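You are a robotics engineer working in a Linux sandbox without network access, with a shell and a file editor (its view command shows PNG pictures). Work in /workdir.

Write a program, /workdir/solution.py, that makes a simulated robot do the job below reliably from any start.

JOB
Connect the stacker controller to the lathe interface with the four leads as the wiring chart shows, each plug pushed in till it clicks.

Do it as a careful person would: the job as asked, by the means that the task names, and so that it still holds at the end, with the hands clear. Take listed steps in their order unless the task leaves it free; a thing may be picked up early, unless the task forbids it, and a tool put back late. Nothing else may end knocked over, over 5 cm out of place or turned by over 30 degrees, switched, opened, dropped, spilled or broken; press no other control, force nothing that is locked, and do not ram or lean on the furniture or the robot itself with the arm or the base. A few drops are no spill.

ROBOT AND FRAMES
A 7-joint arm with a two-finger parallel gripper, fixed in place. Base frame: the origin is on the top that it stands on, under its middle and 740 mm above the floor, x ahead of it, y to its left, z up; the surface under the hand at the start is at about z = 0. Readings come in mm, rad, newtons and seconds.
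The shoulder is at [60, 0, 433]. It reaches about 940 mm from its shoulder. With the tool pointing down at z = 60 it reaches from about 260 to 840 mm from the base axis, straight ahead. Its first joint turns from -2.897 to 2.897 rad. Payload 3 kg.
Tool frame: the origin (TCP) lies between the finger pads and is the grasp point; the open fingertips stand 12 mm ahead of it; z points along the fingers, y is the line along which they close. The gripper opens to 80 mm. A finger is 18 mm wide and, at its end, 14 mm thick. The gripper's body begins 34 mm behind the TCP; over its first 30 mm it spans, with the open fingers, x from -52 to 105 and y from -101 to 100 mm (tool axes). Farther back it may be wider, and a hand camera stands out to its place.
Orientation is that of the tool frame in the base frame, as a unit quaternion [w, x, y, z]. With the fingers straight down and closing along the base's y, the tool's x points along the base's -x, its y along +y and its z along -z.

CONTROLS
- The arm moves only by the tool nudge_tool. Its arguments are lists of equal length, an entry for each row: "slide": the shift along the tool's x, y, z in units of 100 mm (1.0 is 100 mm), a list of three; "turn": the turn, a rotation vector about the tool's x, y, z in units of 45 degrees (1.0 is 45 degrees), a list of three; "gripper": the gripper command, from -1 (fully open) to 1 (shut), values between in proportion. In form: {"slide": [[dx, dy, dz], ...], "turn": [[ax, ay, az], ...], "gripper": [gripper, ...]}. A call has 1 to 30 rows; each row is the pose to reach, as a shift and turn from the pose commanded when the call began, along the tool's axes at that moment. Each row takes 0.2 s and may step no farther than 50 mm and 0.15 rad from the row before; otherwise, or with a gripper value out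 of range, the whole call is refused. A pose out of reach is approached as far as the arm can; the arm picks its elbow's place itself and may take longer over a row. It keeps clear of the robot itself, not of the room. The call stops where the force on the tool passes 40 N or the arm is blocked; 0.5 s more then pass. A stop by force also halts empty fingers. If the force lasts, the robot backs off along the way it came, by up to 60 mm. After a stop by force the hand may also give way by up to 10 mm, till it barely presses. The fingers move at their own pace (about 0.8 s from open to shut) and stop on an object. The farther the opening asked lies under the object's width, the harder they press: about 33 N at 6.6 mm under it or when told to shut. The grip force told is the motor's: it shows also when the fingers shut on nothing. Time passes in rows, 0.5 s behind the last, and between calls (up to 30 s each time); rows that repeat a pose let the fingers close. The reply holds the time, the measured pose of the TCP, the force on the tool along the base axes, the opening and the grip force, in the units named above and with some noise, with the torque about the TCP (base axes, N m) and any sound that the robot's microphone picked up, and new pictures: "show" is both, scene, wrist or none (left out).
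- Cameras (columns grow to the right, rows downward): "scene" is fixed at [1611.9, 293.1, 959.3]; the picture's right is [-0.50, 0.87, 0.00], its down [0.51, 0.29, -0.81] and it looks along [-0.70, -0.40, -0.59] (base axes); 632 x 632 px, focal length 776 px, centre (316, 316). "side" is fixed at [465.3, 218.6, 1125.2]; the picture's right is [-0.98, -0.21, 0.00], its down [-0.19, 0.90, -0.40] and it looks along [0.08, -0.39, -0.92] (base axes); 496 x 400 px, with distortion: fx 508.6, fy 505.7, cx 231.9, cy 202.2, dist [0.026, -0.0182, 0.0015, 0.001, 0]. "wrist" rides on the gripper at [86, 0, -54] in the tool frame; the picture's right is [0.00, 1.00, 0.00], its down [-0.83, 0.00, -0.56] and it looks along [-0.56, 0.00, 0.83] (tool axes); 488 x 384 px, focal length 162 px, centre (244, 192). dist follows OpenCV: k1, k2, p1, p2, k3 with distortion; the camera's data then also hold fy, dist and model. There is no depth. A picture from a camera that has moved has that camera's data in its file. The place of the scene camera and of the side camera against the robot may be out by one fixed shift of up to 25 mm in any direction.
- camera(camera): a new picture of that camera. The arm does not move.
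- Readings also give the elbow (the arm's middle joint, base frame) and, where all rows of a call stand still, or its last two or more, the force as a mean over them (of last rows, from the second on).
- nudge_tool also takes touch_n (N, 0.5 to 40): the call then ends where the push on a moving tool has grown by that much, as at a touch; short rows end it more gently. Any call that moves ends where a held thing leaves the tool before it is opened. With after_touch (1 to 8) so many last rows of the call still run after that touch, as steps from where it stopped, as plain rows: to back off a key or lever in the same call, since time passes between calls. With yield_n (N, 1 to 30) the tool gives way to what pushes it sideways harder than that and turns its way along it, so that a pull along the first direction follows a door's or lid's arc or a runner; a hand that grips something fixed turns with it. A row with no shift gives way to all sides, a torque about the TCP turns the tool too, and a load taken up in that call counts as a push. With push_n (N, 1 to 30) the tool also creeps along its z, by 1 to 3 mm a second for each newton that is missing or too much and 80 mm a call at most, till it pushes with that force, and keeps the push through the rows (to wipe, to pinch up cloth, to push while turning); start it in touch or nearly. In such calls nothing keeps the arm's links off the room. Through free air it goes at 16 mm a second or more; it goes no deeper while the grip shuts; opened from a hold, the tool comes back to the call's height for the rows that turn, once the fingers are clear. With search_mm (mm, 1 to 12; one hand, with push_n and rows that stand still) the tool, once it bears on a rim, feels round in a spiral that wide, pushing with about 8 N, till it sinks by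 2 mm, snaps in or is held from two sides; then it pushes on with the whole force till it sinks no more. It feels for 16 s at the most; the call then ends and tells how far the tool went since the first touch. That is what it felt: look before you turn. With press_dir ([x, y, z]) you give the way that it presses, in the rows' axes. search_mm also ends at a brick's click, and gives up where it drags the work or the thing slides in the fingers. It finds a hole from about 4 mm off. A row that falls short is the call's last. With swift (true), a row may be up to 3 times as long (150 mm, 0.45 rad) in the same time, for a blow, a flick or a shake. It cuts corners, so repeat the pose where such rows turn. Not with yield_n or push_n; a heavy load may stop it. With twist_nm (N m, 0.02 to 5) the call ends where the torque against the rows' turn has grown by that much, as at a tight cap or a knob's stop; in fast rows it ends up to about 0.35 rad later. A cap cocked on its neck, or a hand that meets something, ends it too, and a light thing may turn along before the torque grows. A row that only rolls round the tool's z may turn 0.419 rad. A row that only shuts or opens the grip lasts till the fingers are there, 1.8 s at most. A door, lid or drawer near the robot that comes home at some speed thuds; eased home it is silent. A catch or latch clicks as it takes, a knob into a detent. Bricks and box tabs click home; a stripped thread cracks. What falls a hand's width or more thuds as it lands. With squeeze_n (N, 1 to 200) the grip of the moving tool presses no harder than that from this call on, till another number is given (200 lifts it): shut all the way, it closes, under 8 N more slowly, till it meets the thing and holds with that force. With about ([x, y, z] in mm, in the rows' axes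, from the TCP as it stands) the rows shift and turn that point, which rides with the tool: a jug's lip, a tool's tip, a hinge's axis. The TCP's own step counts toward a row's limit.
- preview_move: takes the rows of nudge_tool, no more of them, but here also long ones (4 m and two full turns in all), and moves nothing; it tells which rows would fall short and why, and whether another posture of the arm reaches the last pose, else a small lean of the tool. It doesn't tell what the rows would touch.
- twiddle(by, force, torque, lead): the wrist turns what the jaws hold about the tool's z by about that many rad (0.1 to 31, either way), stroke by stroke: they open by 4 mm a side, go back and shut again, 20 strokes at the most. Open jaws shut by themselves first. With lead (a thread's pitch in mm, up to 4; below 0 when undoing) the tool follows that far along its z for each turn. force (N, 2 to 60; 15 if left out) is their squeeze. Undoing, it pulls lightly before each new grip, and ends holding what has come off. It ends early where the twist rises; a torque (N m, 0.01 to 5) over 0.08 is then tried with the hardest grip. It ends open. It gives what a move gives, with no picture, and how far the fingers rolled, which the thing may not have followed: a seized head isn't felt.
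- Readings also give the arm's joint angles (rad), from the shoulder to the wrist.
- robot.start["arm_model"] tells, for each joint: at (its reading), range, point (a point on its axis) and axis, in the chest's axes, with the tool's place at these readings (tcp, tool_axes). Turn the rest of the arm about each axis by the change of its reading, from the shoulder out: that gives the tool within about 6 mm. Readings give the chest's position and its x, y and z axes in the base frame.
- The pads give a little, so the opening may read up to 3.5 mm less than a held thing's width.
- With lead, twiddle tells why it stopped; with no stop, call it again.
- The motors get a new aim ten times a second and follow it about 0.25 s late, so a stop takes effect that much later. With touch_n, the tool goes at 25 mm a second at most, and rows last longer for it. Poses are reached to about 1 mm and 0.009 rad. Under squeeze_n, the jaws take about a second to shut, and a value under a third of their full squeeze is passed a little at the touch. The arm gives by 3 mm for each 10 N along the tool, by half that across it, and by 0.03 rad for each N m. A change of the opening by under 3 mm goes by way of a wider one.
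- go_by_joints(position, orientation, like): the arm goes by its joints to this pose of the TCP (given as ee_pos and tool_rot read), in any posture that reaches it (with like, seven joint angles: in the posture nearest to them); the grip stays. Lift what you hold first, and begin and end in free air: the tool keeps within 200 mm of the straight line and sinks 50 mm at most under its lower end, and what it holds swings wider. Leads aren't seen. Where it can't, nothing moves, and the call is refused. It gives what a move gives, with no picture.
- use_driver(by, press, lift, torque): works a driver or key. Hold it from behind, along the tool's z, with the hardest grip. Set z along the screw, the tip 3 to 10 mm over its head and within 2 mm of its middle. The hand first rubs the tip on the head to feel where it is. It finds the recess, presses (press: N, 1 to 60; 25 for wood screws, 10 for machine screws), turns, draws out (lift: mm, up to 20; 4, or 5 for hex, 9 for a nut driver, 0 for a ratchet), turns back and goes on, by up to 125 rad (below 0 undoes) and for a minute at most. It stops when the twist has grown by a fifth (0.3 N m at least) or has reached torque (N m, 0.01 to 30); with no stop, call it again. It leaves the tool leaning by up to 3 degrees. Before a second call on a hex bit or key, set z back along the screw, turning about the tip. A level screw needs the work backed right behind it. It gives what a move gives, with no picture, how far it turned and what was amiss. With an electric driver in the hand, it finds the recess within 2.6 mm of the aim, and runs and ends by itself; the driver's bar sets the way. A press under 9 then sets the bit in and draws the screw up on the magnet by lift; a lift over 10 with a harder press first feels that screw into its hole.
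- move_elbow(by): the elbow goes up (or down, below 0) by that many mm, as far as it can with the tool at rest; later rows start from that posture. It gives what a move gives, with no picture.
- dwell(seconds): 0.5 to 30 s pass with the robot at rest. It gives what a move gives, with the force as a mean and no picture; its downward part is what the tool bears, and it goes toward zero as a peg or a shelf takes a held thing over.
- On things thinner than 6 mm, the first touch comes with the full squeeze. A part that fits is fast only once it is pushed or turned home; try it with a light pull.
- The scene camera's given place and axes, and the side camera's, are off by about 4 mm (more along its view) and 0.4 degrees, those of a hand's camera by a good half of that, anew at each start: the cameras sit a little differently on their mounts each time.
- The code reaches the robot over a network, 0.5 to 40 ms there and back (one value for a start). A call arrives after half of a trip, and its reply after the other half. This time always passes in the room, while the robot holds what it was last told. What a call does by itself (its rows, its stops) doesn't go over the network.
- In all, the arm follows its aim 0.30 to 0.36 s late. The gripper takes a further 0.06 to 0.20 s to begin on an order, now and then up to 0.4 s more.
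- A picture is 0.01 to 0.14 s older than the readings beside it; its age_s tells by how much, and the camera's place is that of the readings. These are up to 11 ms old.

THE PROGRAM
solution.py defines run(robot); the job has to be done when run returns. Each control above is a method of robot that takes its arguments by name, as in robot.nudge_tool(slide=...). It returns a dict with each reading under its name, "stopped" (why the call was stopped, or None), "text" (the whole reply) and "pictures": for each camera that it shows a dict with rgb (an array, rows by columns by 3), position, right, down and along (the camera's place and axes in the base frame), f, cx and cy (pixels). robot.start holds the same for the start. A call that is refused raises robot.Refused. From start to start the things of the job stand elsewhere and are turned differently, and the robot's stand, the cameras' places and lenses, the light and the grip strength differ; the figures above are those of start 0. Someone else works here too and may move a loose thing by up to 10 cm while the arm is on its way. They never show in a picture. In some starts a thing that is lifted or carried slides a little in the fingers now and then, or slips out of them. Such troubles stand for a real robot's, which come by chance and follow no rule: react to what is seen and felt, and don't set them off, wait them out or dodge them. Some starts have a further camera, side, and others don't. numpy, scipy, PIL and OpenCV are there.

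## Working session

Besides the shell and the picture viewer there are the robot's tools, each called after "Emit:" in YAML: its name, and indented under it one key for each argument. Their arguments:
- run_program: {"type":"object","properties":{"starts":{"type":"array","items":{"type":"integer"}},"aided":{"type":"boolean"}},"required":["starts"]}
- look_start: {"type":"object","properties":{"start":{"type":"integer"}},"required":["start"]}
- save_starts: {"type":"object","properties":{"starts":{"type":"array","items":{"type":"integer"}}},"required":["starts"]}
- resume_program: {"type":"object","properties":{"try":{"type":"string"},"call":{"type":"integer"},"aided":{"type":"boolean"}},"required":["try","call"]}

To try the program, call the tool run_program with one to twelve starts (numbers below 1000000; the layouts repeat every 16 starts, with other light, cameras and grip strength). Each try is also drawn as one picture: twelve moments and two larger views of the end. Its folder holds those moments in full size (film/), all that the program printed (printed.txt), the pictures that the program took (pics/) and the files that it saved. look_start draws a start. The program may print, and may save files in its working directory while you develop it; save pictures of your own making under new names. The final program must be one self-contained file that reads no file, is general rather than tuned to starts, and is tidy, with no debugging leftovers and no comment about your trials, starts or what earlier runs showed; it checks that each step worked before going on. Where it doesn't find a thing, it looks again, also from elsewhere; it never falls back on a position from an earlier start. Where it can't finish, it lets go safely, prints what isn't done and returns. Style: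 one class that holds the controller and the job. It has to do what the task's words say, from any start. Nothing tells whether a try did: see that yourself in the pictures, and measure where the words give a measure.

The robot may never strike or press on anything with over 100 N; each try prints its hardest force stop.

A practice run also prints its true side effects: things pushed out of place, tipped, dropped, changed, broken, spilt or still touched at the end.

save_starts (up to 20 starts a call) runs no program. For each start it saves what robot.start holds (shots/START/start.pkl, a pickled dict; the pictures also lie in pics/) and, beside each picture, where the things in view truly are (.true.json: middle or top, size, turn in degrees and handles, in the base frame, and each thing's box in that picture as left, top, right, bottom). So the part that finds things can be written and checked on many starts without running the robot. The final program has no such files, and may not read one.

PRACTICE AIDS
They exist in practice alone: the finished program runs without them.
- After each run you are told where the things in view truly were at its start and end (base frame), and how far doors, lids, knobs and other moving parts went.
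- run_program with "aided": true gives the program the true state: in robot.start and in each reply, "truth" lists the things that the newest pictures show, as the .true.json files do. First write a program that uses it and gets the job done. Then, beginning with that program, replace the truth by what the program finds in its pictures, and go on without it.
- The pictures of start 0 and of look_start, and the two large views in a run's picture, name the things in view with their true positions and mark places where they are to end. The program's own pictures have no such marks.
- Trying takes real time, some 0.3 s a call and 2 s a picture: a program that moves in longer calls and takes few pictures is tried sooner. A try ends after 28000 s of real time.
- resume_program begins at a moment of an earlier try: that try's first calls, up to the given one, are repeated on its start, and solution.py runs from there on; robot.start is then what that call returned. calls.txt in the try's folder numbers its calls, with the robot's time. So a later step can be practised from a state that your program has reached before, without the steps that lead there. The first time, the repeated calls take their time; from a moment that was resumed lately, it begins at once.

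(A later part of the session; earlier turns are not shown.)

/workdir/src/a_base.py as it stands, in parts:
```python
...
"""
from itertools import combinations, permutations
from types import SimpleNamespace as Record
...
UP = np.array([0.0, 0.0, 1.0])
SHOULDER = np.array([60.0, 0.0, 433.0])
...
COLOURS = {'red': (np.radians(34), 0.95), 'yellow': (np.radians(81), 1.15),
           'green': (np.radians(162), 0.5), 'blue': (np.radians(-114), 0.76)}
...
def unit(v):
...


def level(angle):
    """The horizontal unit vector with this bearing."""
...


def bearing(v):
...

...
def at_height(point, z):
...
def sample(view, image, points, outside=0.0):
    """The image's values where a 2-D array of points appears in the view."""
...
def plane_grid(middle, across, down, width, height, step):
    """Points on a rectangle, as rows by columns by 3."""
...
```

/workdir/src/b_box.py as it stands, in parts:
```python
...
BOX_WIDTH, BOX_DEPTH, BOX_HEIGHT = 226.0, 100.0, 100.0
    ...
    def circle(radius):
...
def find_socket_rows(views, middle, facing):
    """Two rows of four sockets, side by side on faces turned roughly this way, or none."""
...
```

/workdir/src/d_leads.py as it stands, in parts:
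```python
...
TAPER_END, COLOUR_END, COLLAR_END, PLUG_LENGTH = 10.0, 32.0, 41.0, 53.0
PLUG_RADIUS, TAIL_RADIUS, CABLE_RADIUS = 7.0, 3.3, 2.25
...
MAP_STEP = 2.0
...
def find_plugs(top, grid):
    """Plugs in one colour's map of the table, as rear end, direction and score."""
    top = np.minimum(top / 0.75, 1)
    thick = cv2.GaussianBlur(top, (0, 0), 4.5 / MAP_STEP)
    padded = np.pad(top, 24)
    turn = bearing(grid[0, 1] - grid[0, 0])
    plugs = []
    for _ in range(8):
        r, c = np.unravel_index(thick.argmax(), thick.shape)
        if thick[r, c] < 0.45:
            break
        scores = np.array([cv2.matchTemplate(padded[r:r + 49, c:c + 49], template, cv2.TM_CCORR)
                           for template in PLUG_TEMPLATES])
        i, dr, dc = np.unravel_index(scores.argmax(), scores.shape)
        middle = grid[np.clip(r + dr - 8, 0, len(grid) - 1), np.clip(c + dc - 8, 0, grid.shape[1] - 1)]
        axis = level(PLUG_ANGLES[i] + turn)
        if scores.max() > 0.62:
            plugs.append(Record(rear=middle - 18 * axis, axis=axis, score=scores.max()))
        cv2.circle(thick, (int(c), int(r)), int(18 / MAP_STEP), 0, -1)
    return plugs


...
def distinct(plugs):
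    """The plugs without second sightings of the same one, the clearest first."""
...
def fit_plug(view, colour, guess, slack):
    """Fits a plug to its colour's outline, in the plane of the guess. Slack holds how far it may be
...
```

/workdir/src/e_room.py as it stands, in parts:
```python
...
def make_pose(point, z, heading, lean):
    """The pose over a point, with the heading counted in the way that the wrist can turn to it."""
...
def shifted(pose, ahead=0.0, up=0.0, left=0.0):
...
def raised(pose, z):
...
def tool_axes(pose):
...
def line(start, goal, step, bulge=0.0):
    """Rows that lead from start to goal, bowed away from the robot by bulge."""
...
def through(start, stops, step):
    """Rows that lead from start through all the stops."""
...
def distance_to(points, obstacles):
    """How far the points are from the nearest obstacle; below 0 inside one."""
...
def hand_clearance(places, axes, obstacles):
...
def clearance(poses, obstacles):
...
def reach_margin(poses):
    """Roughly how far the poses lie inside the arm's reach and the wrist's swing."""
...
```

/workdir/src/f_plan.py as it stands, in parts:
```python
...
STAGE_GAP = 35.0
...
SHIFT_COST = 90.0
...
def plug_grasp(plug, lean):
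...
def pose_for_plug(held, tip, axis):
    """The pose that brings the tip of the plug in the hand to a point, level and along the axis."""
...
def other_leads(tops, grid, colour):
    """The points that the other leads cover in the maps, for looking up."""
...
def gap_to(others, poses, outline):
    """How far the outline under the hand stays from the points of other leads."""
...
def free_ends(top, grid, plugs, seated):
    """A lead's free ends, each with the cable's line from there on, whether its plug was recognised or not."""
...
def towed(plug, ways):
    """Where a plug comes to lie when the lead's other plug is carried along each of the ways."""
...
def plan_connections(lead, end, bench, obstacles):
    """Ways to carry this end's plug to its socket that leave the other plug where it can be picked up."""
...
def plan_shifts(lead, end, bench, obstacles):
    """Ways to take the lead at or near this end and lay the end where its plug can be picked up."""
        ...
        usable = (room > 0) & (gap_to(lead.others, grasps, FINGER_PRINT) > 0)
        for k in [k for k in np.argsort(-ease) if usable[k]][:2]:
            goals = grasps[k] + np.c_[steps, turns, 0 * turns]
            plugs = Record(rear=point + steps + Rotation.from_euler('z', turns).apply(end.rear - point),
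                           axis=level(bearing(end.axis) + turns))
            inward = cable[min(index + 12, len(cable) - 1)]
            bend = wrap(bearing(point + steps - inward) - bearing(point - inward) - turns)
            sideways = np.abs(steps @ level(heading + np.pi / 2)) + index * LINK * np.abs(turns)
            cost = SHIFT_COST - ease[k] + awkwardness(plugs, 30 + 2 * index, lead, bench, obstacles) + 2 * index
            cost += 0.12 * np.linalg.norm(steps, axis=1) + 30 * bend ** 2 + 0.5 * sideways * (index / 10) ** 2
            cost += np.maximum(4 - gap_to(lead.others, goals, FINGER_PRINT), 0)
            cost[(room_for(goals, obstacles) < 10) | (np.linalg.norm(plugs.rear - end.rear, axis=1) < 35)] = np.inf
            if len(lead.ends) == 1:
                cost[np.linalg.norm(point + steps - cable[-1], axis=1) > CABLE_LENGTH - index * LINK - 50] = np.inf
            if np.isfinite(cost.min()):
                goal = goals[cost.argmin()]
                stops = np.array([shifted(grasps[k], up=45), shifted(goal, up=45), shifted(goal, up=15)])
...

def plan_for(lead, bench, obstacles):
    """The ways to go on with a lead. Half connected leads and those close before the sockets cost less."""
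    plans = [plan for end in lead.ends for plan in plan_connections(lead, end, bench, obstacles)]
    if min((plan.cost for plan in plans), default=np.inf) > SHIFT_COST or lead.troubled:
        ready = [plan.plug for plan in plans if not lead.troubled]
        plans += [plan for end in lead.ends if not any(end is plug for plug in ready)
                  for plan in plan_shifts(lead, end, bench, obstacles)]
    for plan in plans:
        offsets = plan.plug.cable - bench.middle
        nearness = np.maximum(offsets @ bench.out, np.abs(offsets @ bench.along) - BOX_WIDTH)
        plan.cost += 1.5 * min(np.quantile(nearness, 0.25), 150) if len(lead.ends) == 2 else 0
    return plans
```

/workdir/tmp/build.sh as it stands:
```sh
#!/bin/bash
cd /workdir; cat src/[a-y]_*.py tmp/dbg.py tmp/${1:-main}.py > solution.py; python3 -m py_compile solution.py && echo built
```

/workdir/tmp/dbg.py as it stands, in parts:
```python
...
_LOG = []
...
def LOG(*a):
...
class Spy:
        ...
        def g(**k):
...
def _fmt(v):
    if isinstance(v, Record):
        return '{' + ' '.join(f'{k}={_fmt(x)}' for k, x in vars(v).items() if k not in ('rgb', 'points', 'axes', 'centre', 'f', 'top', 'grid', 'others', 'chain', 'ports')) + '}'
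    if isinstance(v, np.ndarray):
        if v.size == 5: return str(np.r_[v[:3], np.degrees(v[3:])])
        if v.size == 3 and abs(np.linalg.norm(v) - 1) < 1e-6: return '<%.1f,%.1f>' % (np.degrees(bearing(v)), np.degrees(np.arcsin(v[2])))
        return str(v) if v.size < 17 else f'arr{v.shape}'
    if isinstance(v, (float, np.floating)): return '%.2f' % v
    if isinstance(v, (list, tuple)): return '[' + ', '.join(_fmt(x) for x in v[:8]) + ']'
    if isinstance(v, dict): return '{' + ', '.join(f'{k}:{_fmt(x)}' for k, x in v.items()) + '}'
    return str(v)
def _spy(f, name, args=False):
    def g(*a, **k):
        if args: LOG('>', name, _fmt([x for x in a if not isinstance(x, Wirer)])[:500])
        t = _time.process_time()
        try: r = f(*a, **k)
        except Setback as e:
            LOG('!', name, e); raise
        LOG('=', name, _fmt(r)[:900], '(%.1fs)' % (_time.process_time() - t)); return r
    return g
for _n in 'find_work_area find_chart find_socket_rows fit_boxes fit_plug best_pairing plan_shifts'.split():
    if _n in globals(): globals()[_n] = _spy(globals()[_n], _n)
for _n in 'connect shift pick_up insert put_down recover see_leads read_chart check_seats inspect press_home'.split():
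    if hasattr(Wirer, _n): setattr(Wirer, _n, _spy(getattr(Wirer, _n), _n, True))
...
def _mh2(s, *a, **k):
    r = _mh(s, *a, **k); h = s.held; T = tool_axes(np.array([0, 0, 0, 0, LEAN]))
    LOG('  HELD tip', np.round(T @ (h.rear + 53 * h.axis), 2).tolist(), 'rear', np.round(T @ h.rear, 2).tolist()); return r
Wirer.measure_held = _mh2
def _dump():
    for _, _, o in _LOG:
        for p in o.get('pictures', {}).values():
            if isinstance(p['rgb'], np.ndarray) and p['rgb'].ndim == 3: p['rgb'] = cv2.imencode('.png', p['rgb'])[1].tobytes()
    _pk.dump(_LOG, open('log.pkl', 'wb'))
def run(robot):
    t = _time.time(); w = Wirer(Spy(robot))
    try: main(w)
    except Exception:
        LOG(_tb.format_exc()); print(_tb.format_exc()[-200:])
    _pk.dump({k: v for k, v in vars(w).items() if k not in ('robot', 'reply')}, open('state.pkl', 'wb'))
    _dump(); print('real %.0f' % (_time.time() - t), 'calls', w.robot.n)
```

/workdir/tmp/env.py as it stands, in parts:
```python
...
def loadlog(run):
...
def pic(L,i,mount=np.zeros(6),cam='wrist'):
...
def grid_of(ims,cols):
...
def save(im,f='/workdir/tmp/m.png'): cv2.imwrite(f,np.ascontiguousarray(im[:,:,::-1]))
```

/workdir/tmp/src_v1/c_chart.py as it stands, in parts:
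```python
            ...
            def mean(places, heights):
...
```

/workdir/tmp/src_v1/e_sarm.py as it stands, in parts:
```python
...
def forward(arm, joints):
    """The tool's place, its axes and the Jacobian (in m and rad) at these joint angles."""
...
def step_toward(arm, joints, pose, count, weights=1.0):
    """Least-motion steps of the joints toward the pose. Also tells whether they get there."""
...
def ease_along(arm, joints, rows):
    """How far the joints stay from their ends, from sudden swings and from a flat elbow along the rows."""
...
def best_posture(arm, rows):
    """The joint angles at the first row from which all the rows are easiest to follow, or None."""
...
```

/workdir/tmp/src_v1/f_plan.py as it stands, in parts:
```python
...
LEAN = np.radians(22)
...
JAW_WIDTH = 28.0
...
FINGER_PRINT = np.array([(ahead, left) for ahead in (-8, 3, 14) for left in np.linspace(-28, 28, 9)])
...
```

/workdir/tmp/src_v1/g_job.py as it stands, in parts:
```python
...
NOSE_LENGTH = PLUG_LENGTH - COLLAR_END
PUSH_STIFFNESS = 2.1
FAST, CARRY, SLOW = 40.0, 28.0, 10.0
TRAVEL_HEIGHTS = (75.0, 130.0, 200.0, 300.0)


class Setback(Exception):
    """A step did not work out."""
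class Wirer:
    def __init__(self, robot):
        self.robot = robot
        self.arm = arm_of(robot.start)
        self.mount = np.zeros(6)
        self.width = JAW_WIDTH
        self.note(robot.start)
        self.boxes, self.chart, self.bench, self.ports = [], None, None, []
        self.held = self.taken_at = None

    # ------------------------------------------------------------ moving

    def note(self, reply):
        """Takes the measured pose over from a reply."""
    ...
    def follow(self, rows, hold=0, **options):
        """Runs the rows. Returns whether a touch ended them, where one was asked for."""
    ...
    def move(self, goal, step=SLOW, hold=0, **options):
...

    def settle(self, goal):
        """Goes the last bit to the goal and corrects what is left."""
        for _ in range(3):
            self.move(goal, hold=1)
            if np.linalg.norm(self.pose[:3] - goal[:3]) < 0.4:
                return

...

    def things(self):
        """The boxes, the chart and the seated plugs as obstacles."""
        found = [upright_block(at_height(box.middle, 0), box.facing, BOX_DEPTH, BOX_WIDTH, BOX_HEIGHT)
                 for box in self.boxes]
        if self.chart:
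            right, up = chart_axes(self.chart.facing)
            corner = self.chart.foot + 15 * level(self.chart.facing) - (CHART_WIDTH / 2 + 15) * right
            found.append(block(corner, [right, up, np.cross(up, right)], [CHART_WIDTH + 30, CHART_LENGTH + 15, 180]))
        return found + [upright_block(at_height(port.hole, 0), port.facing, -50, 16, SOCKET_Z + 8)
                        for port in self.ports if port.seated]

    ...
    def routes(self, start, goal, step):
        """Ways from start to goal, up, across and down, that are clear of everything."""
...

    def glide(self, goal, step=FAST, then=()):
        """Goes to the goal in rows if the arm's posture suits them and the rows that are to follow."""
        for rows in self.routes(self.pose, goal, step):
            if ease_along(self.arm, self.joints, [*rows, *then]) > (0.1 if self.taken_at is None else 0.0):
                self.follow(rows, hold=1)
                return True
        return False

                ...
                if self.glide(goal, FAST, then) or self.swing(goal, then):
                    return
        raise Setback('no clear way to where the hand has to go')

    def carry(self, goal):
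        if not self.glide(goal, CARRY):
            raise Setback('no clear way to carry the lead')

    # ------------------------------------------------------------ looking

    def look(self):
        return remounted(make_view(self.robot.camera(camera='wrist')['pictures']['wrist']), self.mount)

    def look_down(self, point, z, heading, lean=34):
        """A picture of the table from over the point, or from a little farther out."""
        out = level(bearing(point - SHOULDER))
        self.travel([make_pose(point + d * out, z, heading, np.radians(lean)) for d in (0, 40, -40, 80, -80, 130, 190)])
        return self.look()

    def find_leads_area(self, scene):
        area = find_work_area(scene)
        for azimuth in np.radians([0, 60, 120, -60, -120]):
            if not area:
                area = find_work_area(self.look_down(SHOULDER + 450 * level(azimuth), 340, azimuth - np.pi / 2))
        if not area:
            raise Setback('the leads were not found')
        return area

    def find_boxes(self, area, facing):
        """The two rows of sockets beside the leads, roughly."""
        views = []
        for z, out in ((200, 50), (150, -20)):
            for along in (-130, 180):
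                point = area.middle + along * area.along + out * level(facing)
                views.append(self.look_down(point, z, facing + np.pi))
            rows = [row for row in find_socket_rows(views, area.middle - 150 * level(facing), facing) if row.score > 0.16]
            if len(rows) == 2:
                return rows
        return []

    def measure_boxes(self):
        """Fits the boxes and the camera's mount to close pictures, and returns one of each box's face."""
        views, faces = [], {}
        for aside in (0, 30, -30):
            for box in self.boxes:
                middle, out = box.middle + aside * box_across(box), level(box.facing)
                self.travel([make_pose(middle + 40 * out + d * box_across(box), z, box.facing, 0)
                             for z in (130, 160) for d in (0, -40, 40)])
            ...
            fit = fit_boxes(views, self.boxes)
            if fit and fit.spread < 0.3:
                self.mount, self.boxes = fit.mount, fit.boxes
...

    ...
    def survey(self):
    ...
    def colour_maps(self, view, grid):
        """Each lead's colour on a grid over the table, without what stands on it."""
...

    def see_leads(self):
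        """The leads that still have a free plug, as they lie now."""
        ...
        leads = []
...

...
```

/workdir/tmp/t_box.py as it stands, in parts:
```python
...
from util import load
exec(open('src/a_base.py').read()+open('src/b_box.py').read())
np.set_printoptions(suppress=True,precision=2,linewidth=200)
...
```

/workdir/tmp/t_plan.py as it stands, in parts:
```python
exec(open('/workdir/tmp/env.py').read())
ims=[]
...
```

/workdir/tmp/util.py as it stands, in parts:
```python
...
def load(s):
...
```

```bash
cd /workdir && python3 - <<'E'
p='src/g_job.py'; s=open(p).read()
def sub(a,b,new):
    global s
    i=s.index(a); j=s.index(b,i) if b else len(s)
    s=s[:i]+new+s[j:]
s=s.replace("PUSH_STIFFNESS = 2.1\n","PUSH_STIFFNESS, HOME_FORCE = 2.1, 18.0\n").replace("TRAVEL_HEIGHTS = (75.0, 130.0, 200.0, 300.0)\n","TRAVEL_HEIGHTS = (95.0, 140.0, 200.0, 300.0)\nMOST_STEPS = 36\n")
s=s.replace("        self.held = self.taken_at = None\n\n    # ---","        self.held = self.taken_at = None\n        self.failures = []\n\n    # ---",1)
sub("    def settle(","    def things(",'''    def stay(self, rows=3, **options):
        still = [[0.0, 0.0, 0.0]] * rows
        self.note(self.robot.nudge_tool(slide=still, turn=still, gripper=[1 - self.width / 40] * rows, **options))

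    def settle(self, goal):
        """Goes the last bit to the goal and corrects what is left."""
        for _ in range(3):
            self.move(goal, hold=1)
            if np.linalg.norm(self.pose[:3] - goal[:3]) < 0.7:
                return

    def set_jaws(self, width):
        self.width = width
        self.stay()
        return self.reply['opening']

''')
sub("    def glide(","    # ------------------------------------------------------------ looking",'''    def suits(self, rows):
        """Whether the arm can follow the rows from its present posture."""
        now = ease_along(self.arm, self.joints, [self.pose])
        return ease_along(self.arm, self.joints, rows) > np.clip(now - 0.02, 0, 0.07)

    def glide(self, goal, step=FAST, then=()):
        """Goes to the goal in rows if the arm's posture suits them and the rows that are to follow."""
        for rows in self.routes(self.pose, goal, step):
            if self.suits([*rows, *then]):
                self.follow(rows, hold=1)
                return True
        return False

    def way_up(self, height):
        """Rows that lift the hand to this height, if need be on a slant, or None."""
        obstacles = self.obstacles()
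        needed = min(clearance(self.pose, obstacles) - 2, 8)
        for step in fan((80, 160)):
            rows = line(self.pose, raised(self.pose + np.r_[step, 0, 0], height), FAST / 2)
            if clearance(rows, obstacles).min() > needed and self.suits(rows):
                return rows
        return None

    def swing(self, goal, then=()):
        """Goes over the goal by the joints, into a posture that suits the rows to follow, and down to it."""
        obstacles = self.obstacles()
        for height, out in ((160, 0), (240, 0), (160, 90), (240, 90), (320, 120)):
            over = raised(goal + np.r_[out * level(bearing(goal[:3] - SHOULDER)), 0, 0], height)
            descent = line(over, goal, FAST / 2)
            if reach_margin(over) < -10 or clearance(descent, obstacles).min() < 3:
                continue
            posture, rise = best_posture(self.arm, np.array([over, *descent, *then])), self.way_up(height)
            if posture is None or rise is None:
                continue
            joints = step_toward(self.arm, self.joints, rise[-1], 20)[0]
            path = [forward(self.arm, q) for q in np.linspace(joints, posture, 20)]
            if (min(hand_clearance(place, axes, obstacles) for place, axes, _ in path) > 25
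                    and min(place[2] for place, _, _ in path) > height - 45):
                self.follow(rise)
                turn = np.roll(Rotation.from_matrix(tool_axes(over)).as_quat(), 1)
                try:
                    reply = self.robot.go_by_joints(position=over[:3].tolist(), orientation=turn.tolist(), like=posture.tolist())
                except self.robot.Refused:
                    continue
                self.note(reply)
                if reply['stopped']:
                    raise Setback(f"the arm was stopped: {reply['stopped']}")
                self.move(goal, FAST / 2, hold=1)
                return True
        return False

    def reach(self, goal, then=()):
        """Takes the empty hand to the goal. Returns False, and stays, where there is no clear way."""
        if reach_margin(goal) < -20 or clearance(goal, self.obstacles()) < 3:
            return False
        return self.glide(goal, FAST, then) or self.swing(goal, then)

    def travel(self, goals):
        """Takes the empty hand to the first of the goals that it can reach."""
        if not any(self.reach(goal) for goal in goals):
            raise Setback('no clear way to where the hand has to go')

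''')
sub("    def look_down(","    def find_leads_area",'''    def look_down(self, point, z, heading, lean=34):
        """A picture of the table from over the point, or from as near there as the arm gets."""
        out = level(bearing(point - SHOULDER))
        span = (point - SHOULDER) @ out
        point = point + (np.clip(span, 370, 700) - span) * out
        self.travel([make_pose(point + d * out, z, heading, np.radians(lean)) for d in (0, 40, -40, 80, -80, 130, -130)])
        return self.look()

''')
s=s.replace('''            rows = [row for row in find_socket_rows(views, area.middle - 150 * level(facing), facing) if row.score > 0.16]
            if len(rows) == 2:
''','''            rows = find_socket_rows(views, area.middle - 150 * level(facing), facing)
            if rows:
''').replace("fit.spread < 0.3:","fit.spread < 0.45:")
sub("    def see_leads(",None,'''    def leads_in(self, views):
        """The leads that still have a free end, as these views show them."""
        bench, leads = self.bench, []
        grid = plane_grid(bench.middle + 220 * bench.out + PLUG_RADIUS * UP, bench.along,
                          np.cross(UP, bench.along), 1300, 680, MAP_STEP)
        maps = [self.colour_maps(view, grid) for view in views]
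        tops = {colour: np.max([m[colour] for m in maps], axis=0) for colour in COLOURS}
        for colour in COLOURS:
            ports, seated = ([port for port in self.ports if port.colour == colour and port.seated == state]
                             for state in (False, True))
            if ports:
                plugs = distinct([plug for m in maps for plug in find_plugs(m[colour], grid) if plug.score > 0.9])
                leads.append(Record(colour=colour, ports=ports, others=other_leads(tops, grid, colour),
                                    ends=free_ends(tops[colour], grid, plugs[:len(ports)], seated),
                                    troubled=any(plan.lead.colour == colour for plan in self.failures)))
        return leads

    def see_leads(self):
        """Looks the table over, and again from nearer where a plug does not show."""
        bench, heading = self.bench, bearing(-self.bench.out)
        places = [bench.middle + along * bench.along + 310 * bench.out for along in (-170, 180)]
        places.sort(key=lambda place: np.linalg.norm(place - self.pose[:3]))
        views = [self.look_down(place, 215, heading, 28) for place in places]
        leads = self.leads_in(views)
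        unseen = [end.rear for lead in leads for end in lead.ends if not end.seen]
        unseen += [bench.middle + 400 * bench.out for lead in leads if not lead.ends]
        for point in unseen[:2]:
            with suppress(Setback):
                views.append(self.look_down(point + 70 * bench.out, 160, heading, 28))
        return self.leads_in(views) if unseen else leads

    # ------------------------------------------------------------ handling a lead

    def aim(self, plan):
        """Looks from just over the planned grasp. Returns the corrected grasp, and the plug if it is one."""
        colour, view, grasp, plug = plan.lead.colour, self.look(), plan.grasp, None
        grid = plane_grid(at_height(grasp, PLUG_RADIUS), level(grasp[3] + np.pi / 2), level(grasp[3]), 140, 140, MAP_STEP)
        tops = self.colour_maps(view, grid)
        if plan.port:
            near = [p for p in distinct(find_plugs(tops[colour], grid))
                    if np.linalg.norm(p.rear - plan.plug.rear) < 25 and p.axis @ plan.plug.axis > 0.8]
            plug = near and fit_plug(view, colour, near[0], (5, 5, 0.2))
            if not plug:
                raise Setback(f'the {colour} plug is not where it was seen')
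            grasp = plug_grasp(plug, grasp[4])
        else:
            profile = tops[colour][32:39, 25:46].mean(axis=0)
            if profile.max() < 0.25:
                raise Setback(f'the {colour} lead is not where it was seen')
            grasp = shifted(grasp, left=MAP_STEP * (np.median(np.flatnonzero(profile > profile.max() / 2)) - 10))
        if (clearance(grasp, self.obstacles()) < 3
                or gap_to(other_leads(tops, grid, colour), grasp, FINGER_PRINT) < -1.5):
            raise Setback(f'there is no room for the fingers at the {colour} lead')
        return grasp, plug

    def take(self, plan):
        """Lowers the fingers to the table and shuts them on the lead."""
        grasp, plug = self.aim(plan)
        self.settle(shifted(grasp, up=17))
        self.move(grasp, step=3, hold=1, touch_n=3)
        if self.pose[2] > grasp[2] + 2:
            raise Setback('the fingers landed on something')
        if not (10 if plug else 0.8) < self.set_jaws(0) < 15:
            raise Setback(f'the fingers did not get hold of the {plan.lead.colour} lead')
        self.taken_at = self.pose
        if plug:
            rear, axis = (plug.rear - self.pose[:3]) @ self.axes, plug.axis @ self.axes
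            self.held = Record(rear=rear * [1, 0, 1], axis=unit(axis * [1, 0, 1]))

    def held_plug(self):
        return Record(rear=self.pose[:3] + self.axes @ self.held.rear, axis=self.axes @ self.held.axis)

    def measure_held(self, colour):
        """Sees whether the plug has shifted in the fingers."""
        plug = fit_plug(self.look(), colour, self.held_plug(), (6, 0.5, 0.02))
        if not plug:
            raise Setback(f'the {colour} plug does not sit right in the fingers')
        self.held = Record(rear=(plug.rear - self.pose[:3]) @ self.axes, axis=plug.axis @ self.axes)

    def let_go(self):
        """Lays down what the hand holds where it is, opens the fingers and rises."""
        if self.taken_at is not None:
            self.move(np.r_[self.pose[:2], self.taken_at[2] + 1, self.pose[3:]], step=4, touch_n=3)
        self.held = self.taken_at = None
        self.set_jaws(JAW_WIDTH)
        self.move(raised(self.pose, min(self.pose[2] + 40, 95)))

    def depth_in(self, port):
        plug = self.held_plug()
        return (port.hole - plug.rear - PLUG_LENGTH * plug.axis) @ level(port.facing)

    def push(self, way):
        """Moves on by this much along the held plug. Returns whether it clicked."""
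        self.move(self.pose + np.r_[way * self.held_plug().axis, 0, 0], step=2, hold=2)
        return bool(self.reply.get('heard'))

    def push_force(self):
        return -np.dot(self.reply.get('mean force', self.reply['ft_force']), self.held_plug().axis)

    def enter(self, port):
        """Brings the plug's nose into the socket, feeling for the hole where it meets the rim."""
        out = level(port.facing)
        for rise in (0, 6, -6):
            self.settle(pose_for_plug(self.held, port.hole + 4 * out + rise * UP, -out))
            self.push(9)
            if self.depth_in(port) < 2:
                self.stay(push_n=9, search_mm=5, press_dir=self.held.axis.tolist())
            if self.depth_in(port) > 2:
                return
            self.push(-9)
        raise Setback(f'the {port.colour} plug did not enter its socket')

    def push_home(self, port):
        """Pushes the plug in till it clicks, and lets it go."""
        clicked = False
        for force in (HOME_FORCE, 1.5 * HOME_FORCE):
            if not clicked:
                clicked = self.push(NOSE_LENGTH - self.depth_in(port) + (force - self.push_force()) / PUSH_STIFFNESS)
        self.push(1 - self.push_force() / PUSH_STIFFNESS)
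        if not clicked and self.depth_in(port) < NOSE_LENGTH - 1.5:
            raise Setback(f'the {port.colour} plug did not click')
        port.seated, self.held, self.taken_at = True, None, None
        self.set_jaws(JAW_WIDTH)
        self.move(shifted(self.pose, ahead=-8, up=40))

    def carry_out(self, plan):
        self.take(plan)
        self.follow(through(self.pose, plan.stops, CARRY), hold=1)
        if not plan.port:
            self.let_go()
            return
        port, out = plan.port, level(plan.port.facing)
        self.measure_held(port.colour)
        if clearance(pose_for_plug(self.held, port.hole - NOSE_LENGTH * out, -out), self.obstacles()) < 2:
            raise Setback(f'the {port.colour} plug has slid too far in the fingers')
        self.enter(port)
        self.push_home(port)

    def recover(self):
        """Puts back what the hand still holds and rises."""
        self.stay()
        if self.taken_at is not None and self.reply['opening'] < 0.8:
            self.taken_at = None
        if self.taken_at is not None and np.linalg.norm(self.pose[:2] - self.taken_at[:2]) > 10:
            with suppress(Setback):
                if self.held:
                    self.move(shifted(self.pose, ahead=-25), step=4)
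                self.glide(shifted(self.taken_at, up=25), CARRY)
        self.let_go()

    # ------------------------------------------------------------ the job

    def check_seats(self):
        """Looks whether each plug that was pushed home still is."""
        for box in self.boxes:
            out = level(box.facing)
            view = self.look_down(box.middle + 110 * out, 135, box.facing + np.pi, 30)
            for port in self.ports:
                if port.seated and np.linalg.norm(port.hole - box.middle) < BOX_WIDTH / 2:
                    plug = fit_plug(view, port.colour, Record(rear=port.hole + COLLAR_END * out, axis=-out), (8, 2, 0.05))
                    port.found = plug and (plug.rear - port.hole) @ out - COLLAR_END

    def step(self):
        """Looks at the leads and carries out the best plan that the arm can follow."""
        obstacles = self.obstacles()
        plans = [plan for lead in self.see_leads() for plan in plan_for(lead, self.bench, obstacles)]
        for plan in plans:
            plan.cost += 70 * sum(failed.lead.colour == plan.lead.colour and np.linalg.norm(failed.grasp[:2] - plan.grasp[:2]) < 30
                                  for failed in self.failures)
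        for plan in sorted(plans, key=lambda plan: plan.cost):
            above = shifted(plan.grasp, up=40)
            ends = [shifted(plan.stops[-1], ahead=STAGE_GAP + 2 * NOSE_LENGTH)] if plan.port else []
            if self.reach(above, then=through(above, [plan.grasp, *plan.stops, *ends], FAST)):
                self.failures.append(plan)
                self.carry_out(plan)
                self.failures = [failed for failed in self.failures
                                 if failed.lead.colour != plan.lead.colour or not plan.port]
                return
        raise Setback('none of the free plugs can be got hold of')

    def work(self):
        self.survey()
        for _ in range(MOST_STEPS):
            if all(port.seated for port in self.ports):
                self.check_seats()
                break
            try:
                self.step()
            except Setback as setback:
                print(f'Trying again: {setback}.')
                self.recover()
''')
open(p,'w').write(s)
p='src/a_base.py'; s=open(p).read()
s=s.replace('from itertools import','from contextlib import suppress\nfrom itertools import',1)
open(p,'w').write(s)

p='tmp/dbg.py'; s=open(p).read()
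s=s.replace("'top', 'grid', 'others', 'chain', 'ports')","'top', 'grid', 'others', 'cable', 'ports', 'stops')")
s=s.replace("fit_plug best_pairing plan_shifts'","fit_plug best_pairing'")
s=s.replace("'connect shift pick_up insert put_down recover see_leads read_chart check_seats inspect press_home'","'take enter push_home recover see_leads read_chart check_seats press_home'")
s=s.replace("tool_axes(np.array([0, 0, 0, 0, LEAN]))","tool_axes(np.array([0, 0, 0, 0, s.pose[4]]))")
s=s.replace("def _dump():",'''_EV = []
_co = Wirer.carry_out
def _co2(s, plan):
    other = [e for e in plan.lead.ends if e is not plan.plug]
    pred = towed(other[0], through(plan.grasp, plan.stops, 30)[None]) if other and plan.port else None
    ev = Record(at=len(_LOG), colour=plan.lead.colour, kind=plan.port.side if plan.port else 'shift', grasp=plan.grasp, stops=plan.stops, cost=plan.cost, pred=pred, err='', other=other[0].rear if other else None)
    _EV.append(ev); LOG('@ PLAN', len(_EV) - 1, ev.colour, ev.kind, 'cost %.0f' % plan.cost, _fmt(plan.grasp), 'top %.0f' % plan.stops[:, 2].max())
    try: return _co(s, plan)
    except Setback as e:
        ev.err = str(e); LOG('! plan', e); raise
Wirer.carry_out = _co2
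_sl = Wirer.see_leads
def _sl2(s):
    n = len(_LOG); r = _sl(s)
    _EV.append(Record(kind='look', pics=[i for i in range(n, len(_LOG)) if _LOG[i][0] == 'camera'], ends=[(l.colour, e.rear, e.axis, e.seen) for l in r for e in l.ends]))
    return r
Wirer.see_leads = _sl2
def _dump():
    _pk.dump(_EV, open('ev.pkl', 'wb'))''')
s=s.replace("if k not in ('robot', 'reply')}","if k not in ('robot', 'reply', 'failures')}")
s=s.replace("    def g(*a, **k):\n        if args: LOG('>', name, _fmt([x for x in a if not isinstance(x, Wirer)])[:500])","    def g(*a, **k):\n        if args: LOG('>', name)")
s=s.replace("LOG('=', name, _fmt(r)[:900], '(%.1fs)' % (_time.process_time() - t)); return r","if r is not None or name == 'fit_plug': LOG('=', name, _fmt(r)[:900], '(%.1fs)' % (_time.process_time() - t))\n        return r")
open(p,'w').write(s)
E
cat > tmp/main.py <<'E'
def main(w):
    globals()['MOST_STEPS'] = 18
    w.work()
    print(sum(p.seated for p in w.ports), [round(p.found, 1) if getattr(p, 'found', None) else None for p in w.ports])
E
cat > tmp/maps.py <<'E'
exec(open('/workdir/tmp/env.py').read())
# maps.py run[:a:b] ...   one ortho map per look, with the plan that followed
ims=[]
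COL=dict(zip(COLOURS,((255,120,120),(255,255,0),(0,255,0),(120,200,255))))
for arg in sys.argv[1:]:
    run,*r=arg.split(':'); L,S=loadlog(run); EV=pickle.load(open(f'/workdir/runs/{run}/ev.pkl','rb'))
    w=Wirer.__new__(Wirer); w.__dict__.update(vars(S)); w.ports=[]; obs=w.obstacles()
    b=S.bench; n=np.cross(UP,b.along); step=2.8
    grid=plane_grid(b.middle+230*b.out+5*UP-20*b.along,b.along,-n,980,540,step)
    px=lambda q:(int(((np.r_[q[:2],0]-grid[0,0])@b.along)/step),int(((np.r_[q[:2],0]-grid[0,0])@-n)/step))
    looks=[i for i,e in enumerate(EV) if e.kind=='look']
    for k,i in list(enumerate(looks))[slice(*map(int,r)) if r else slice(None)]:
        e=EV[i]; V=[pic(L,j,S.mount) for j in e.pics[:2]]; d=[np.linalg.norm(grid-v.place,axis=2) for v in V]
        im=np.where((d[0]<d[1])[...,None],sample(V[0],V[0].rgb,grid),sample(V[1],V[1].rgb,grid)).copy()
        m=distance_to(grid,obs)<0; im[m]=im[m]//2
        for c,rear,axis,seen in e.ends: cv2.circle(im,px(rear+62*axis),2,COL[c] if seen else (255,0,255),-1)
        t=''
        if i+1<len(EV) and EV[i+1].kind!='look':
            p=EV[i+1]; pts=[px(q) for q in [p.grasp,*p.stops]]
            cv2.polylines(im,[np.array(pts)],False,(255,255,255),1); cv2.circle(im,pts[0],5,(255,255,255),1)
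            if p.pred: cv2.arrowedLine(im,px(p.pred.rear[0]),px(p.pred.rear[0]+53*p.pred.axis[0]),(255,255,255),1,tipLength=.3)
            t=f'{p.colour} {p.kind} c{p.cost:.0f} z{p.stops[:,2].max():.0f}'
            cv2.putText(im,p.err[:50],(3,26),0,.4,(255,150,255),1)
        cv2.putText(im,f'{run.split("start")[1]}.{k} #{e.pics[0]} {t}',(3,12),0,.42,(255,255,0),1); ims.append(im)
save(grid_of(ims,4))
E
tmp/build.sh main
```

```text
built
```

Emit:
run_program:
  starts: [0,1,5,9]

```text
start 0: the program ran to its end; ended at 533 s after 246 calls; force stops 0; side effects: none; picture: runs/013_start0/film.png
truly, at the start (base frame, mm): yellow lead middle [552.0, -181.0, 3.0]; yellow plug middle [830.0, -125.0, 7.0], turned -86.0 degrees; yellow plug middle [271.0, -225.0, 7.0], turned -80.0 degrees; blue lead middle [540.0, -150.0, 5.0]; blue plug middle [818.0, -208.0, 7.0], turned -95.0 degrees; blue plug middle [260.0, -97.0, 7.0], turned -96.0 degrees; red lead middle [399.0, -288.0, 3.0]; red plug middle [682.0, -309.0, 7.0], turned -93.0 degrees; red plug middle [115.0, -266.0, 7.0], turned -93.0 degrees; green lead middle [432.0, -138.0, 3.0]; green plug middle [712.0, -127.0, 7.0], turned -95.0 degrees; green plug middle [151.0, -136.0, 7.0], turned -101.0 degrees
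truly, at the end (base frame, mm): yellow lead middle [558.0, -143.0, 4.0]; yellow plug middle [829.0, -55.0, 7.0], turned -75.0 degrees; yellow plug middle [286.0, -224.0, 7.0], turned -76.0 degrees; blue lead middle [540.0, -147.0, 5.0]; blue plug middle [818.0, -208.0, 7.0], turned -101.0 degrees; blue plug middle [260.0, -97.0, 7.0], turned -95.0 degrees; red lead middle [326.0, -285.0, 5.0]; red plug middle [607.0, -309.0, 7.0], turned 83.0 degrees; red plug middle [42.0, -288.0, 7.0], turned -90.0 degrees; green lead middle [433.0, -138.0, 3.0]; green plug middle [713.0, -129.0, 7.0], turned -85.0 degrees; green plug middle [151.0, -136.0, 7.0], turned -100.0 degrees; wiring chart middle [921.0, -515.0, 133.0], turned 174.0 degrees
Trying again: the red plug is not where it was seen.
Trying again: the yellow plug is not where it was seen.
Trying again: the yellow plug is not where it was seen.
Trying again: the blue plug is not where it was seen.
Trying again: the blue plug is not where it was seen.
Trying again: the yellow plug is not where it was seen.
Trying again: the yellow plug is not where it was seen.
Trying again: the green plug is not where it was seen.
0 [None, None, None, None, None, None, None, None]
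real 371 calls 246

start 1: the program ran to its end; ended at 574 s after 285 calls; force stops 0; side effects: none; picture: runs/013_start1/film.png
truly, at the start (base frame, mm): yellow lead middle [337.0, 304.0, 3.0]; yellow plug middle [364.0, 586.0, 7.0], turned -4.0 degrees; yellow plug middle [311.0, 23.0, 7.0], turned 0.0 degrees; blue lead middle [197.0, 308.0, 4.0]; blue plug middle [164.0, 556.0, 7.0], turned 153.0 degrees; blue plug middle [266.0, 53.0, 7.0], turned -10.0 degrees; red lead middle [300.0, 409.0, 4.0]; red plug middle [268.0, 690.0, 7.0], turned 8.0 degrees; red plug middle [339.0, 128.0, 7.0], turned -2.0 degrees; green lead middle [202.0, 327.0, 3.0]; green plug middle [202.0, 611.0, 7.0], turned 0.0 degrees; green plug middle [192.0, 44.0, 7.0], turned -1.0 degrees
truly, at the end (base frame, mm): yellow lead middle [309.0, 285.0, 3.0]; yellow plug middle [369.0, 561.0, 7.0], turned -16.0 degrees; blue lead middle [174.0, 328.0, 5.0]; blue plug middle [144.0, 595.0, 7.0], turned 161.0 degrees; blue plug middle [267.0, 62.0, 7.0], turned 15.0 degrees; red lead middle [268.0, 419.0, 5.0]; red plug middle [256.0, 696.0, 7.0], turned -11.0 degrees; red plug middle [339.0, 147.0, 7.0], turned -163.0 degrees; green lead middle [201.0, 327.0, 3.0]; green plug middle [202.0, 611.0, 7.0], turned 1.0 degrees; green plug middle [192.0, 44.0, 7.0], turned -1.0 degrees
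Trying again: the yellow plug is not where it was seen.
Trying again: the red plug is not where it was seen.
Trying again: the blue plug is not where it was seen.
0 [None, None, None, None, None, None, None, None]
real 380 calls 285

start 5: the program ran to its end; ended at 541 s after 257 calls; force stops 0; side effects: none; picture: runs/013_start5/film.png
truly, at the start (base frame, mm): yellow lead middle [350.0, -206.0, 3.0]; yellow plug middle [634.0, -190.0, 7.0], turned -86.0 degrees; yellow plug middle [66.0, -221.0, 7.0], turned -85.0 degrees; blue lead middle [572.0, -9.0, 3.0]; blue plug middle [855.0, 20.0, 7.0], turned -83.0 degrees; blue plug middle [289.0, -39.0, 7.0], turned -83.0 degrees; red lead middle [552.0, -238.0, 3.0]; red plug middle [836.0, -234.0, 7.0], turned -88.0 degrees; red plug middle [267.0, -242.0, 7.0], turned -88.0 degrees; green lead middle [554.0, -109.0, 3.0]; green plug middle [837.0, -82.0, 7.0], turned -83.0 degrees; green plug middle [270.0, -137.0, 7.0], turned -83.0 degrees
truly, at the end (base frame, mm): yellow lead middle [350.0, -206.0, 3.0]; yellow plug middle [634.0, -190.0, 7.0], turned -86.0 degrees; yellow plug middle [66.0, -221.0, 7.0], turned -85.0 degrees; blue lead middle [572.0, -9.0, 3.0]; blue plug middle [855.0, 20.0, 7.0], turned -83.0 degrees; blue plug middle [289.0, -39.0, 7.0], turned -83.0 degrees; red lead middle [501.0, -177.0, 4.0]; red plug middle [774.0, -136.0, 7.0], turned -94.0 degrees; red plug middle [234.0, -257.0, 7.0], turned -77.0 degrees; green lead middle [553.0, -108.0, 3.0]; green plug middle [837.0, -82.0, 7.0], turned -83.0 degrees; green plug middle [270.0, -137.0, 7.0], turned -84.0 degrees; wiring chart middle [951.0, -477.0, 133.0], turned -169.0 degrees
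Trying again: the red plug is not where it was seen.
Trying again: the green plug is not where it was seen.
Trying again: the blue plug is not where it was seen.
Trying again: the fingers landed on something.
0 [None, None, None, None, None, None, None, None]
real 368 calls 257

start 9: the program ran to its end; ended at 457 s after 213 calls; force stops 0; side effects: none; picture: runs/013_start9/film.png
truly, at the start (base frame, mm): yellow lead middle [470.0, -247.0, 4.0]; yellow plug middle [749.0, -295.0, 7.0], turned -91.0 degrees; yellow plug middle [191.0, -207.0, 7.0], turned -88.0 degrees; blue lead middle [492.0, -106.0, 3.0]; blue plug middle [776.0, -95.0, 7.0], turned -87.0 degrees; blue plug middle [207.0, -116.0, 7.0], turned -87.0 degrees; red lead middle [500.0, -201.0, 4.0]; red plug middle [782.0, -183.0, 7.0], turned -81.0 degrees; red plug middle [233.0, -152.0, 7.0], turned 179.0 degrees; green lead middle [371.0, -249.0, 5.0]; green plug middle [643.0, -176.0, 8.0], turned -155.0 degrees; green plug middle [89.0, -260.0, 7.0], turned -94.0 degrees
truly, at the end (base frame, mm): yellow lead middle [527.0, -199.0, 5.0]; yellow plug middle [714.0, -76.0, 7.0], turned -22.0 degrees; yellow plug middle [254.0, -204.0, 7.0], turned -93.0 degrees; blue lead middle [488.0, -78.0, 3.0]; blue plug middle [761.0, -1.0, 7.0], turned -74.0 degrees; blue plug middle [209.0, -116.0, 7.0], turned -87.0 degrees; red lead middle [501.0, -194.0, 4.0]; red plug middle [783.0, -183.0, 7.0], turned -83.0 degrees; red plug middle [225.0, -146.0, 7.0], turned -110.0 degrees; green lead middle [370.0, -243.0, 5.0]; green plug middle [644.0, -174.0, 7.0], turned -164.0 degrees; green plug middle [89.0, -260.0, 7.0], turned -95.0 degrees
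Trying again: the yellow plug is not where it was seen.
Trying again: the yellow plug is not where it was seen.
Trying again: the green plug is not where it was seen.
Trying again: the yellow plug is not where it was seen.
Trying again: the yellow plug is not where it was seen.
Trying again: the yellow plug is not where it was seen.
Trying again: the yellow plug is not where it was seen.
Trying again: the yellow plug is not where it was seen.
Trying again: the yellow plug is not where it was seen.
Trying again: the blue plug is not where it was seen.
Trying again: the green plug is not where it was seen.
Trying again: the red plug is not where it was seen.
0 [None, None, None, None, None, None, None, None]
real 304 calls 213
```

```bash
cd /workdir; grep -n "@ PLAN\|fit_plug\|^! plan" runs/013_start0/log.txt | cut -c1-170 | head -14; grep -c "fit_plug None" runs/013_*/log.txt; grep -c "fit_plug {" runs/013_*/log.txt; grep -A1 "> take" runs/013_start0/log.txt | grep -o "pic [0-9]*" | head -6
```

```text
32:@ PLAN 1 red lathe cost 146 [ 115.7 -265.2   15.5  180.    22. ] top 400
36:! plan the red plug is not where it was seen
48:@ PLAN 3 red shift cost 210 [ 117.7 -267.2   13.   180.     0. ] top 58
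70:@ PLAN 5 red shift cost 146 [  75.7 -267.2   13.   180.     0. ] top 58
89:@ PLAN 7 red shift cost 151 [  33.7 -267.2   13.   180.     0. ] top 58
107:@ PLAN 9 red shift cost 168 [ 155.6 -270.4   13.   171.8    0. ] top 58
127:@ PLAN 11 red shift cost 206 [  35.7 -279.2   13.   180.     0. ] top 58
147:@ PLAN 13 red shift cost 137 [  87.5 -303.2   13.   180.     0. ] top 58
165:@ PLAN 15 yellow lathe cost 225 [ 273.7 -223.6   15.5  187.5   22. ] top 120
169:! plan the yellow plug is not where it was seen
181:@ PLAN 17 yellow stacker cost 228 [ 829.8 -123.7   15.5  360.    22. ] top 120
185:! plan the yellow plug is not where it was seen
197:@ PLAN 19 red shift cost 232 [ 145.9 -285.3   13.   180.     0. ] top 58
220:@ PLAN 21 red shift cost 217 [   9.7 -287.2   13.   180.     0. ] top 58
runs/013_start0/log.txt:0
runs/013_start1/log.txt:0
runs/013_start5/log.txt:0
runs/013_start9/log.txt:0
runs/013_start0/log.txt:0
runs/013_start1/log.txt:0
runs/013_start5/log.txt:0
runs/013_start9/log.txt:0
pic 22
pic 31
pic 49
pic 64
pic 78
pic 94
```

```bash
cd /workdir && python3 - <<'E'
p='src/g_job.py'; s=open(p).read()
s=s.replace("level(grasp[3] + np.pi / 2), level(grasp[3]), 140, 140, MAP_STEP)","level(grasp[3] - np.pi / 2), level(grasp[3]), 140, 140, MAP_STEP)")
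s=s.replace("left=MAP_STEP * (np.median(np.flatnonzero(profile > profile.max() / 2)) - 10))","left=MAP_STEP * (10 - np.median(np.flatnonzero(profile > profile.max() / 2))))")
s=s.replace("        self.failures = []\n","        self.tried = {colour: [] for colour in COLOURS}\n")
s=s.replace("""                                    ends=free_ends(tops[colour], grid, plugs[:len(ports)], seated),
                                    troubled=any(plan.lead.colour == colour for plan in self.failures)))""","""                                    ends=free_ends(tops[colour], grid, plugs[:len(ports)], seated)))""")
a=s.index("        plans = [plan for lead in self.see_leads()"); b=s.index("        raise Setback('none of the free")
s=s[:a]+'''        plans = [plan for lead in self.see_leads() for plan in plan_for(lead, self.tried[lead.colour], self.bench, obstacles)]
        for plan in sorted(plans, key=lambda plan: plan.cost):
            tried, above = self.tried[plan.lead.colour], shifted(plan.grasp, up=40)
            home = [shifted(plan.stops[-1], ahead=STAGE_GAP + 2 * NOSE_LENGTH)] if plan.port else []
            tried.append(plan)
            if self.reach(above, then=through(above, [plan.grasp, *plan.stops, *home], FAST)):
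                self.carry_out(plan)
                if plan.port:
                    tried.clear()
                return
'''+s[b:]
open(p,'w').write(s)
p='src/f_plan.py'; s=open(p).read()
a=s.index("def plan_for"); b=s.index("    for plan in plans:\n        offsets")
s=s[:a]+'''def plan_for(lead, tried, bench, obstacles):
    """The ways to go on with a lead. Those like ones already tried cost more; half connected leads
    and those close before the sockets cost less."""
    def repeats(plan):
        return min(3, sum(bool(plan.port) == bool(old.port) and np.linalg.norm(plan.grasp[:2] - old.grasp[:2]) < 30
                          for old in tried))

    plans = [plan for end in lead.ends for plan in plan_connections(lead, end, bench, obstacles)]
    if not any(plan.cost < SHIFT_COST and not repeats(plan) for plan in plans):
        stuck = [end for end in lead.ends if all(plan.plug is not end or repeats(plan) for plan in plans)]
        plans += [plan for end in stuck for plan in plan_shifts(lead, end, bench, obstacles)]
'''+s[b:]
s=s.replace("        plan.cost += 1.5 * min(np.quantile(nearness, 0.25), 150) if len(lead.ends) == 2 else 0\n","        plan.cost += 1.5 * min(np.quantile(nearness, 0.25), 150) * (len(lead.ends) - 1) + 70 * repeats(plan)\n")
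s=s.replace("cost = SHIFT_COST - ease[k] + awk","cost = SHIFT_COST + 37 - ease[k] + awk")
open(p,'w').write(s)
p='tmp/dbg.py'; s=open(p).read()
s=s.replace("'failures')","'tried')")
open(p,'w').write(s)
E
cat > tmp/t_aim.py <<'E'
exec(open('/workdir/tmp/env.py').read())
ims=[]
for run in sys.argv[1:]:
    L,S=loadlog(run); EV=pickle.load(open(f'/workdir/runs/{run}/ev.pkl','rb'))
    w=Wirer.__new__(Wirer); w.__dict__.update(vars(S))
    for p in w.ports: p.seated=False
    for e in EV:
        if e.kind in('look','shift'): continue
        v=pic(L,e.at,S.mount); w.look=lambda:v; ax=level(e.grasp[3])
        plan=Record(lead=Record(colour=e.colour),grasp=e.grasp,port=True,plug=Record(rear=at_height(e.grasp,7)-20*ax,axis=ax))
        try: g,p=w.aim(plan); r='%.1f %.1f %.1f'%((g-e.grasp)[:3]@ax,(g-e.grasp)[:3]@np.cross(UP,ax),np.degrees(g[3]-e.grasp[3]))
        except Setback as x: r=str(x)[-22:]; p=plan.plug
        gr=plane_grid(p.rear+22*p.axis,np.cross(p.axis,UP),-p.axis,30,80,0.33); im=sample(v,v.rgb,gr).copy()
        for q in (0,10,32,41,53): cv2.line(im,(0,int((62-q)*3.03)),(18,int((62-q)*3.03)),(255,255,255),1)
        for a in (-7,7): cv2.line(im,(int((15+a)*3.03),0),(int((15+a)*3.03),24),(255,255,255),1)
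        cv2.putText(im,r,(1,236),0,.3,(255,255,0),1); ims.append(im)
save(grid_of(ims,14))
E
python3 tmp/t_aim.py 013_start0 013_start1 013_start5 013_start9; tmp/build.sh main
```

```text
built
```

View /workdir/tmp/m.png

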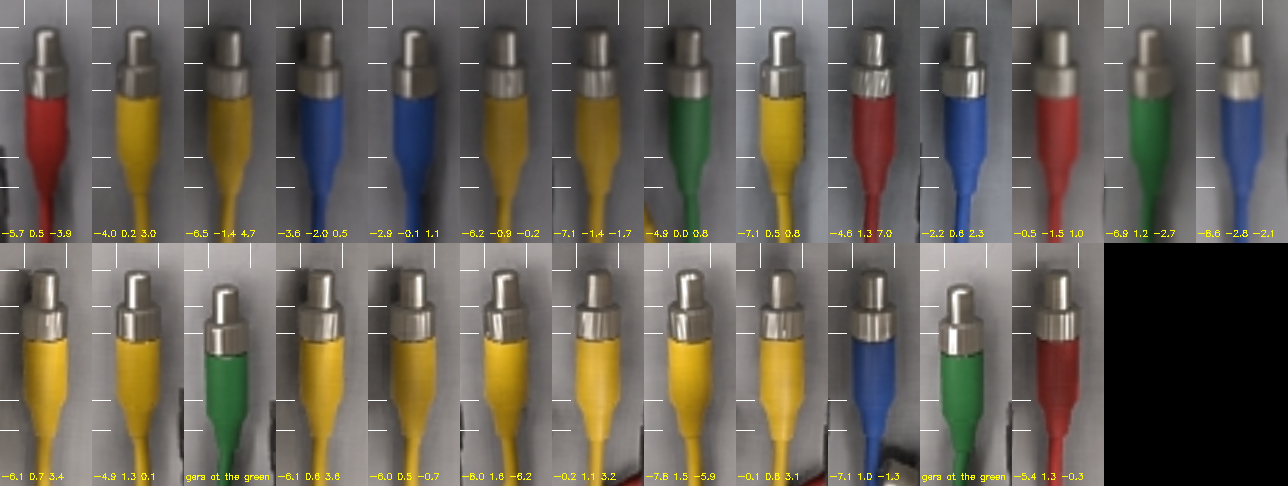

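```bash
cd /workdir && sed -i 's/plugs.append(Record(rear=middle - 18 \* axis, axis=axis, score=scores.max()))/plugs.append(Record(rear=middle - 22 * axis, axis=axis, score=scores.max()))/' src/d_leads.py && cat > tmp/t_aim2.py <<'E'
exec(open('/workdir/tmp/env.py').read())
d=[]; _f=fit_plug
def fit_plug(v,c,g,s):
    r=_f(v,c,g,s); d.append(round((r.rear-g.rear)@r.axis,1) if r else None); return r
for run in sys.argv[1:]:
    L,S=loadlog(run); EV=pickle.load(open(f'/workdir/runs/{run}/ev.pkl','rb'))
    w=Wirer.__new__(Wirer); w.__dict__.update(vars(S))
    for e in EV:
        if e.kind in('look','shift'): continue
        v=pic(L,e.at,S.mount); w.look=lambda:v; ax=level(e.grasp[3])
        with suppress(Setback): w.aim(Record(lead=Record(colour=e.colour),grasp=e.grasp,port=True,plug=Record(rear=at_height(e.grasp,7)-20*ax,axis=ax)))
print(d)
E
python3 tmp/t_aim2.py 013_start0 013_start1 013_start5 013_start9; tmp/build.sh main
```

```text
[4.2, 4.0, 5.4, 6.4, 5.1, 5.8, 4.8, 5.0, 4.9, 5.3, 5.8, 5.5, 5.1, 5.4, 3.9, 5.1, 5.0, 5.9, 5.9, 3.9, 5.8, 4.1, 3.9, 4.9, 5.1, 4.6]
built
```

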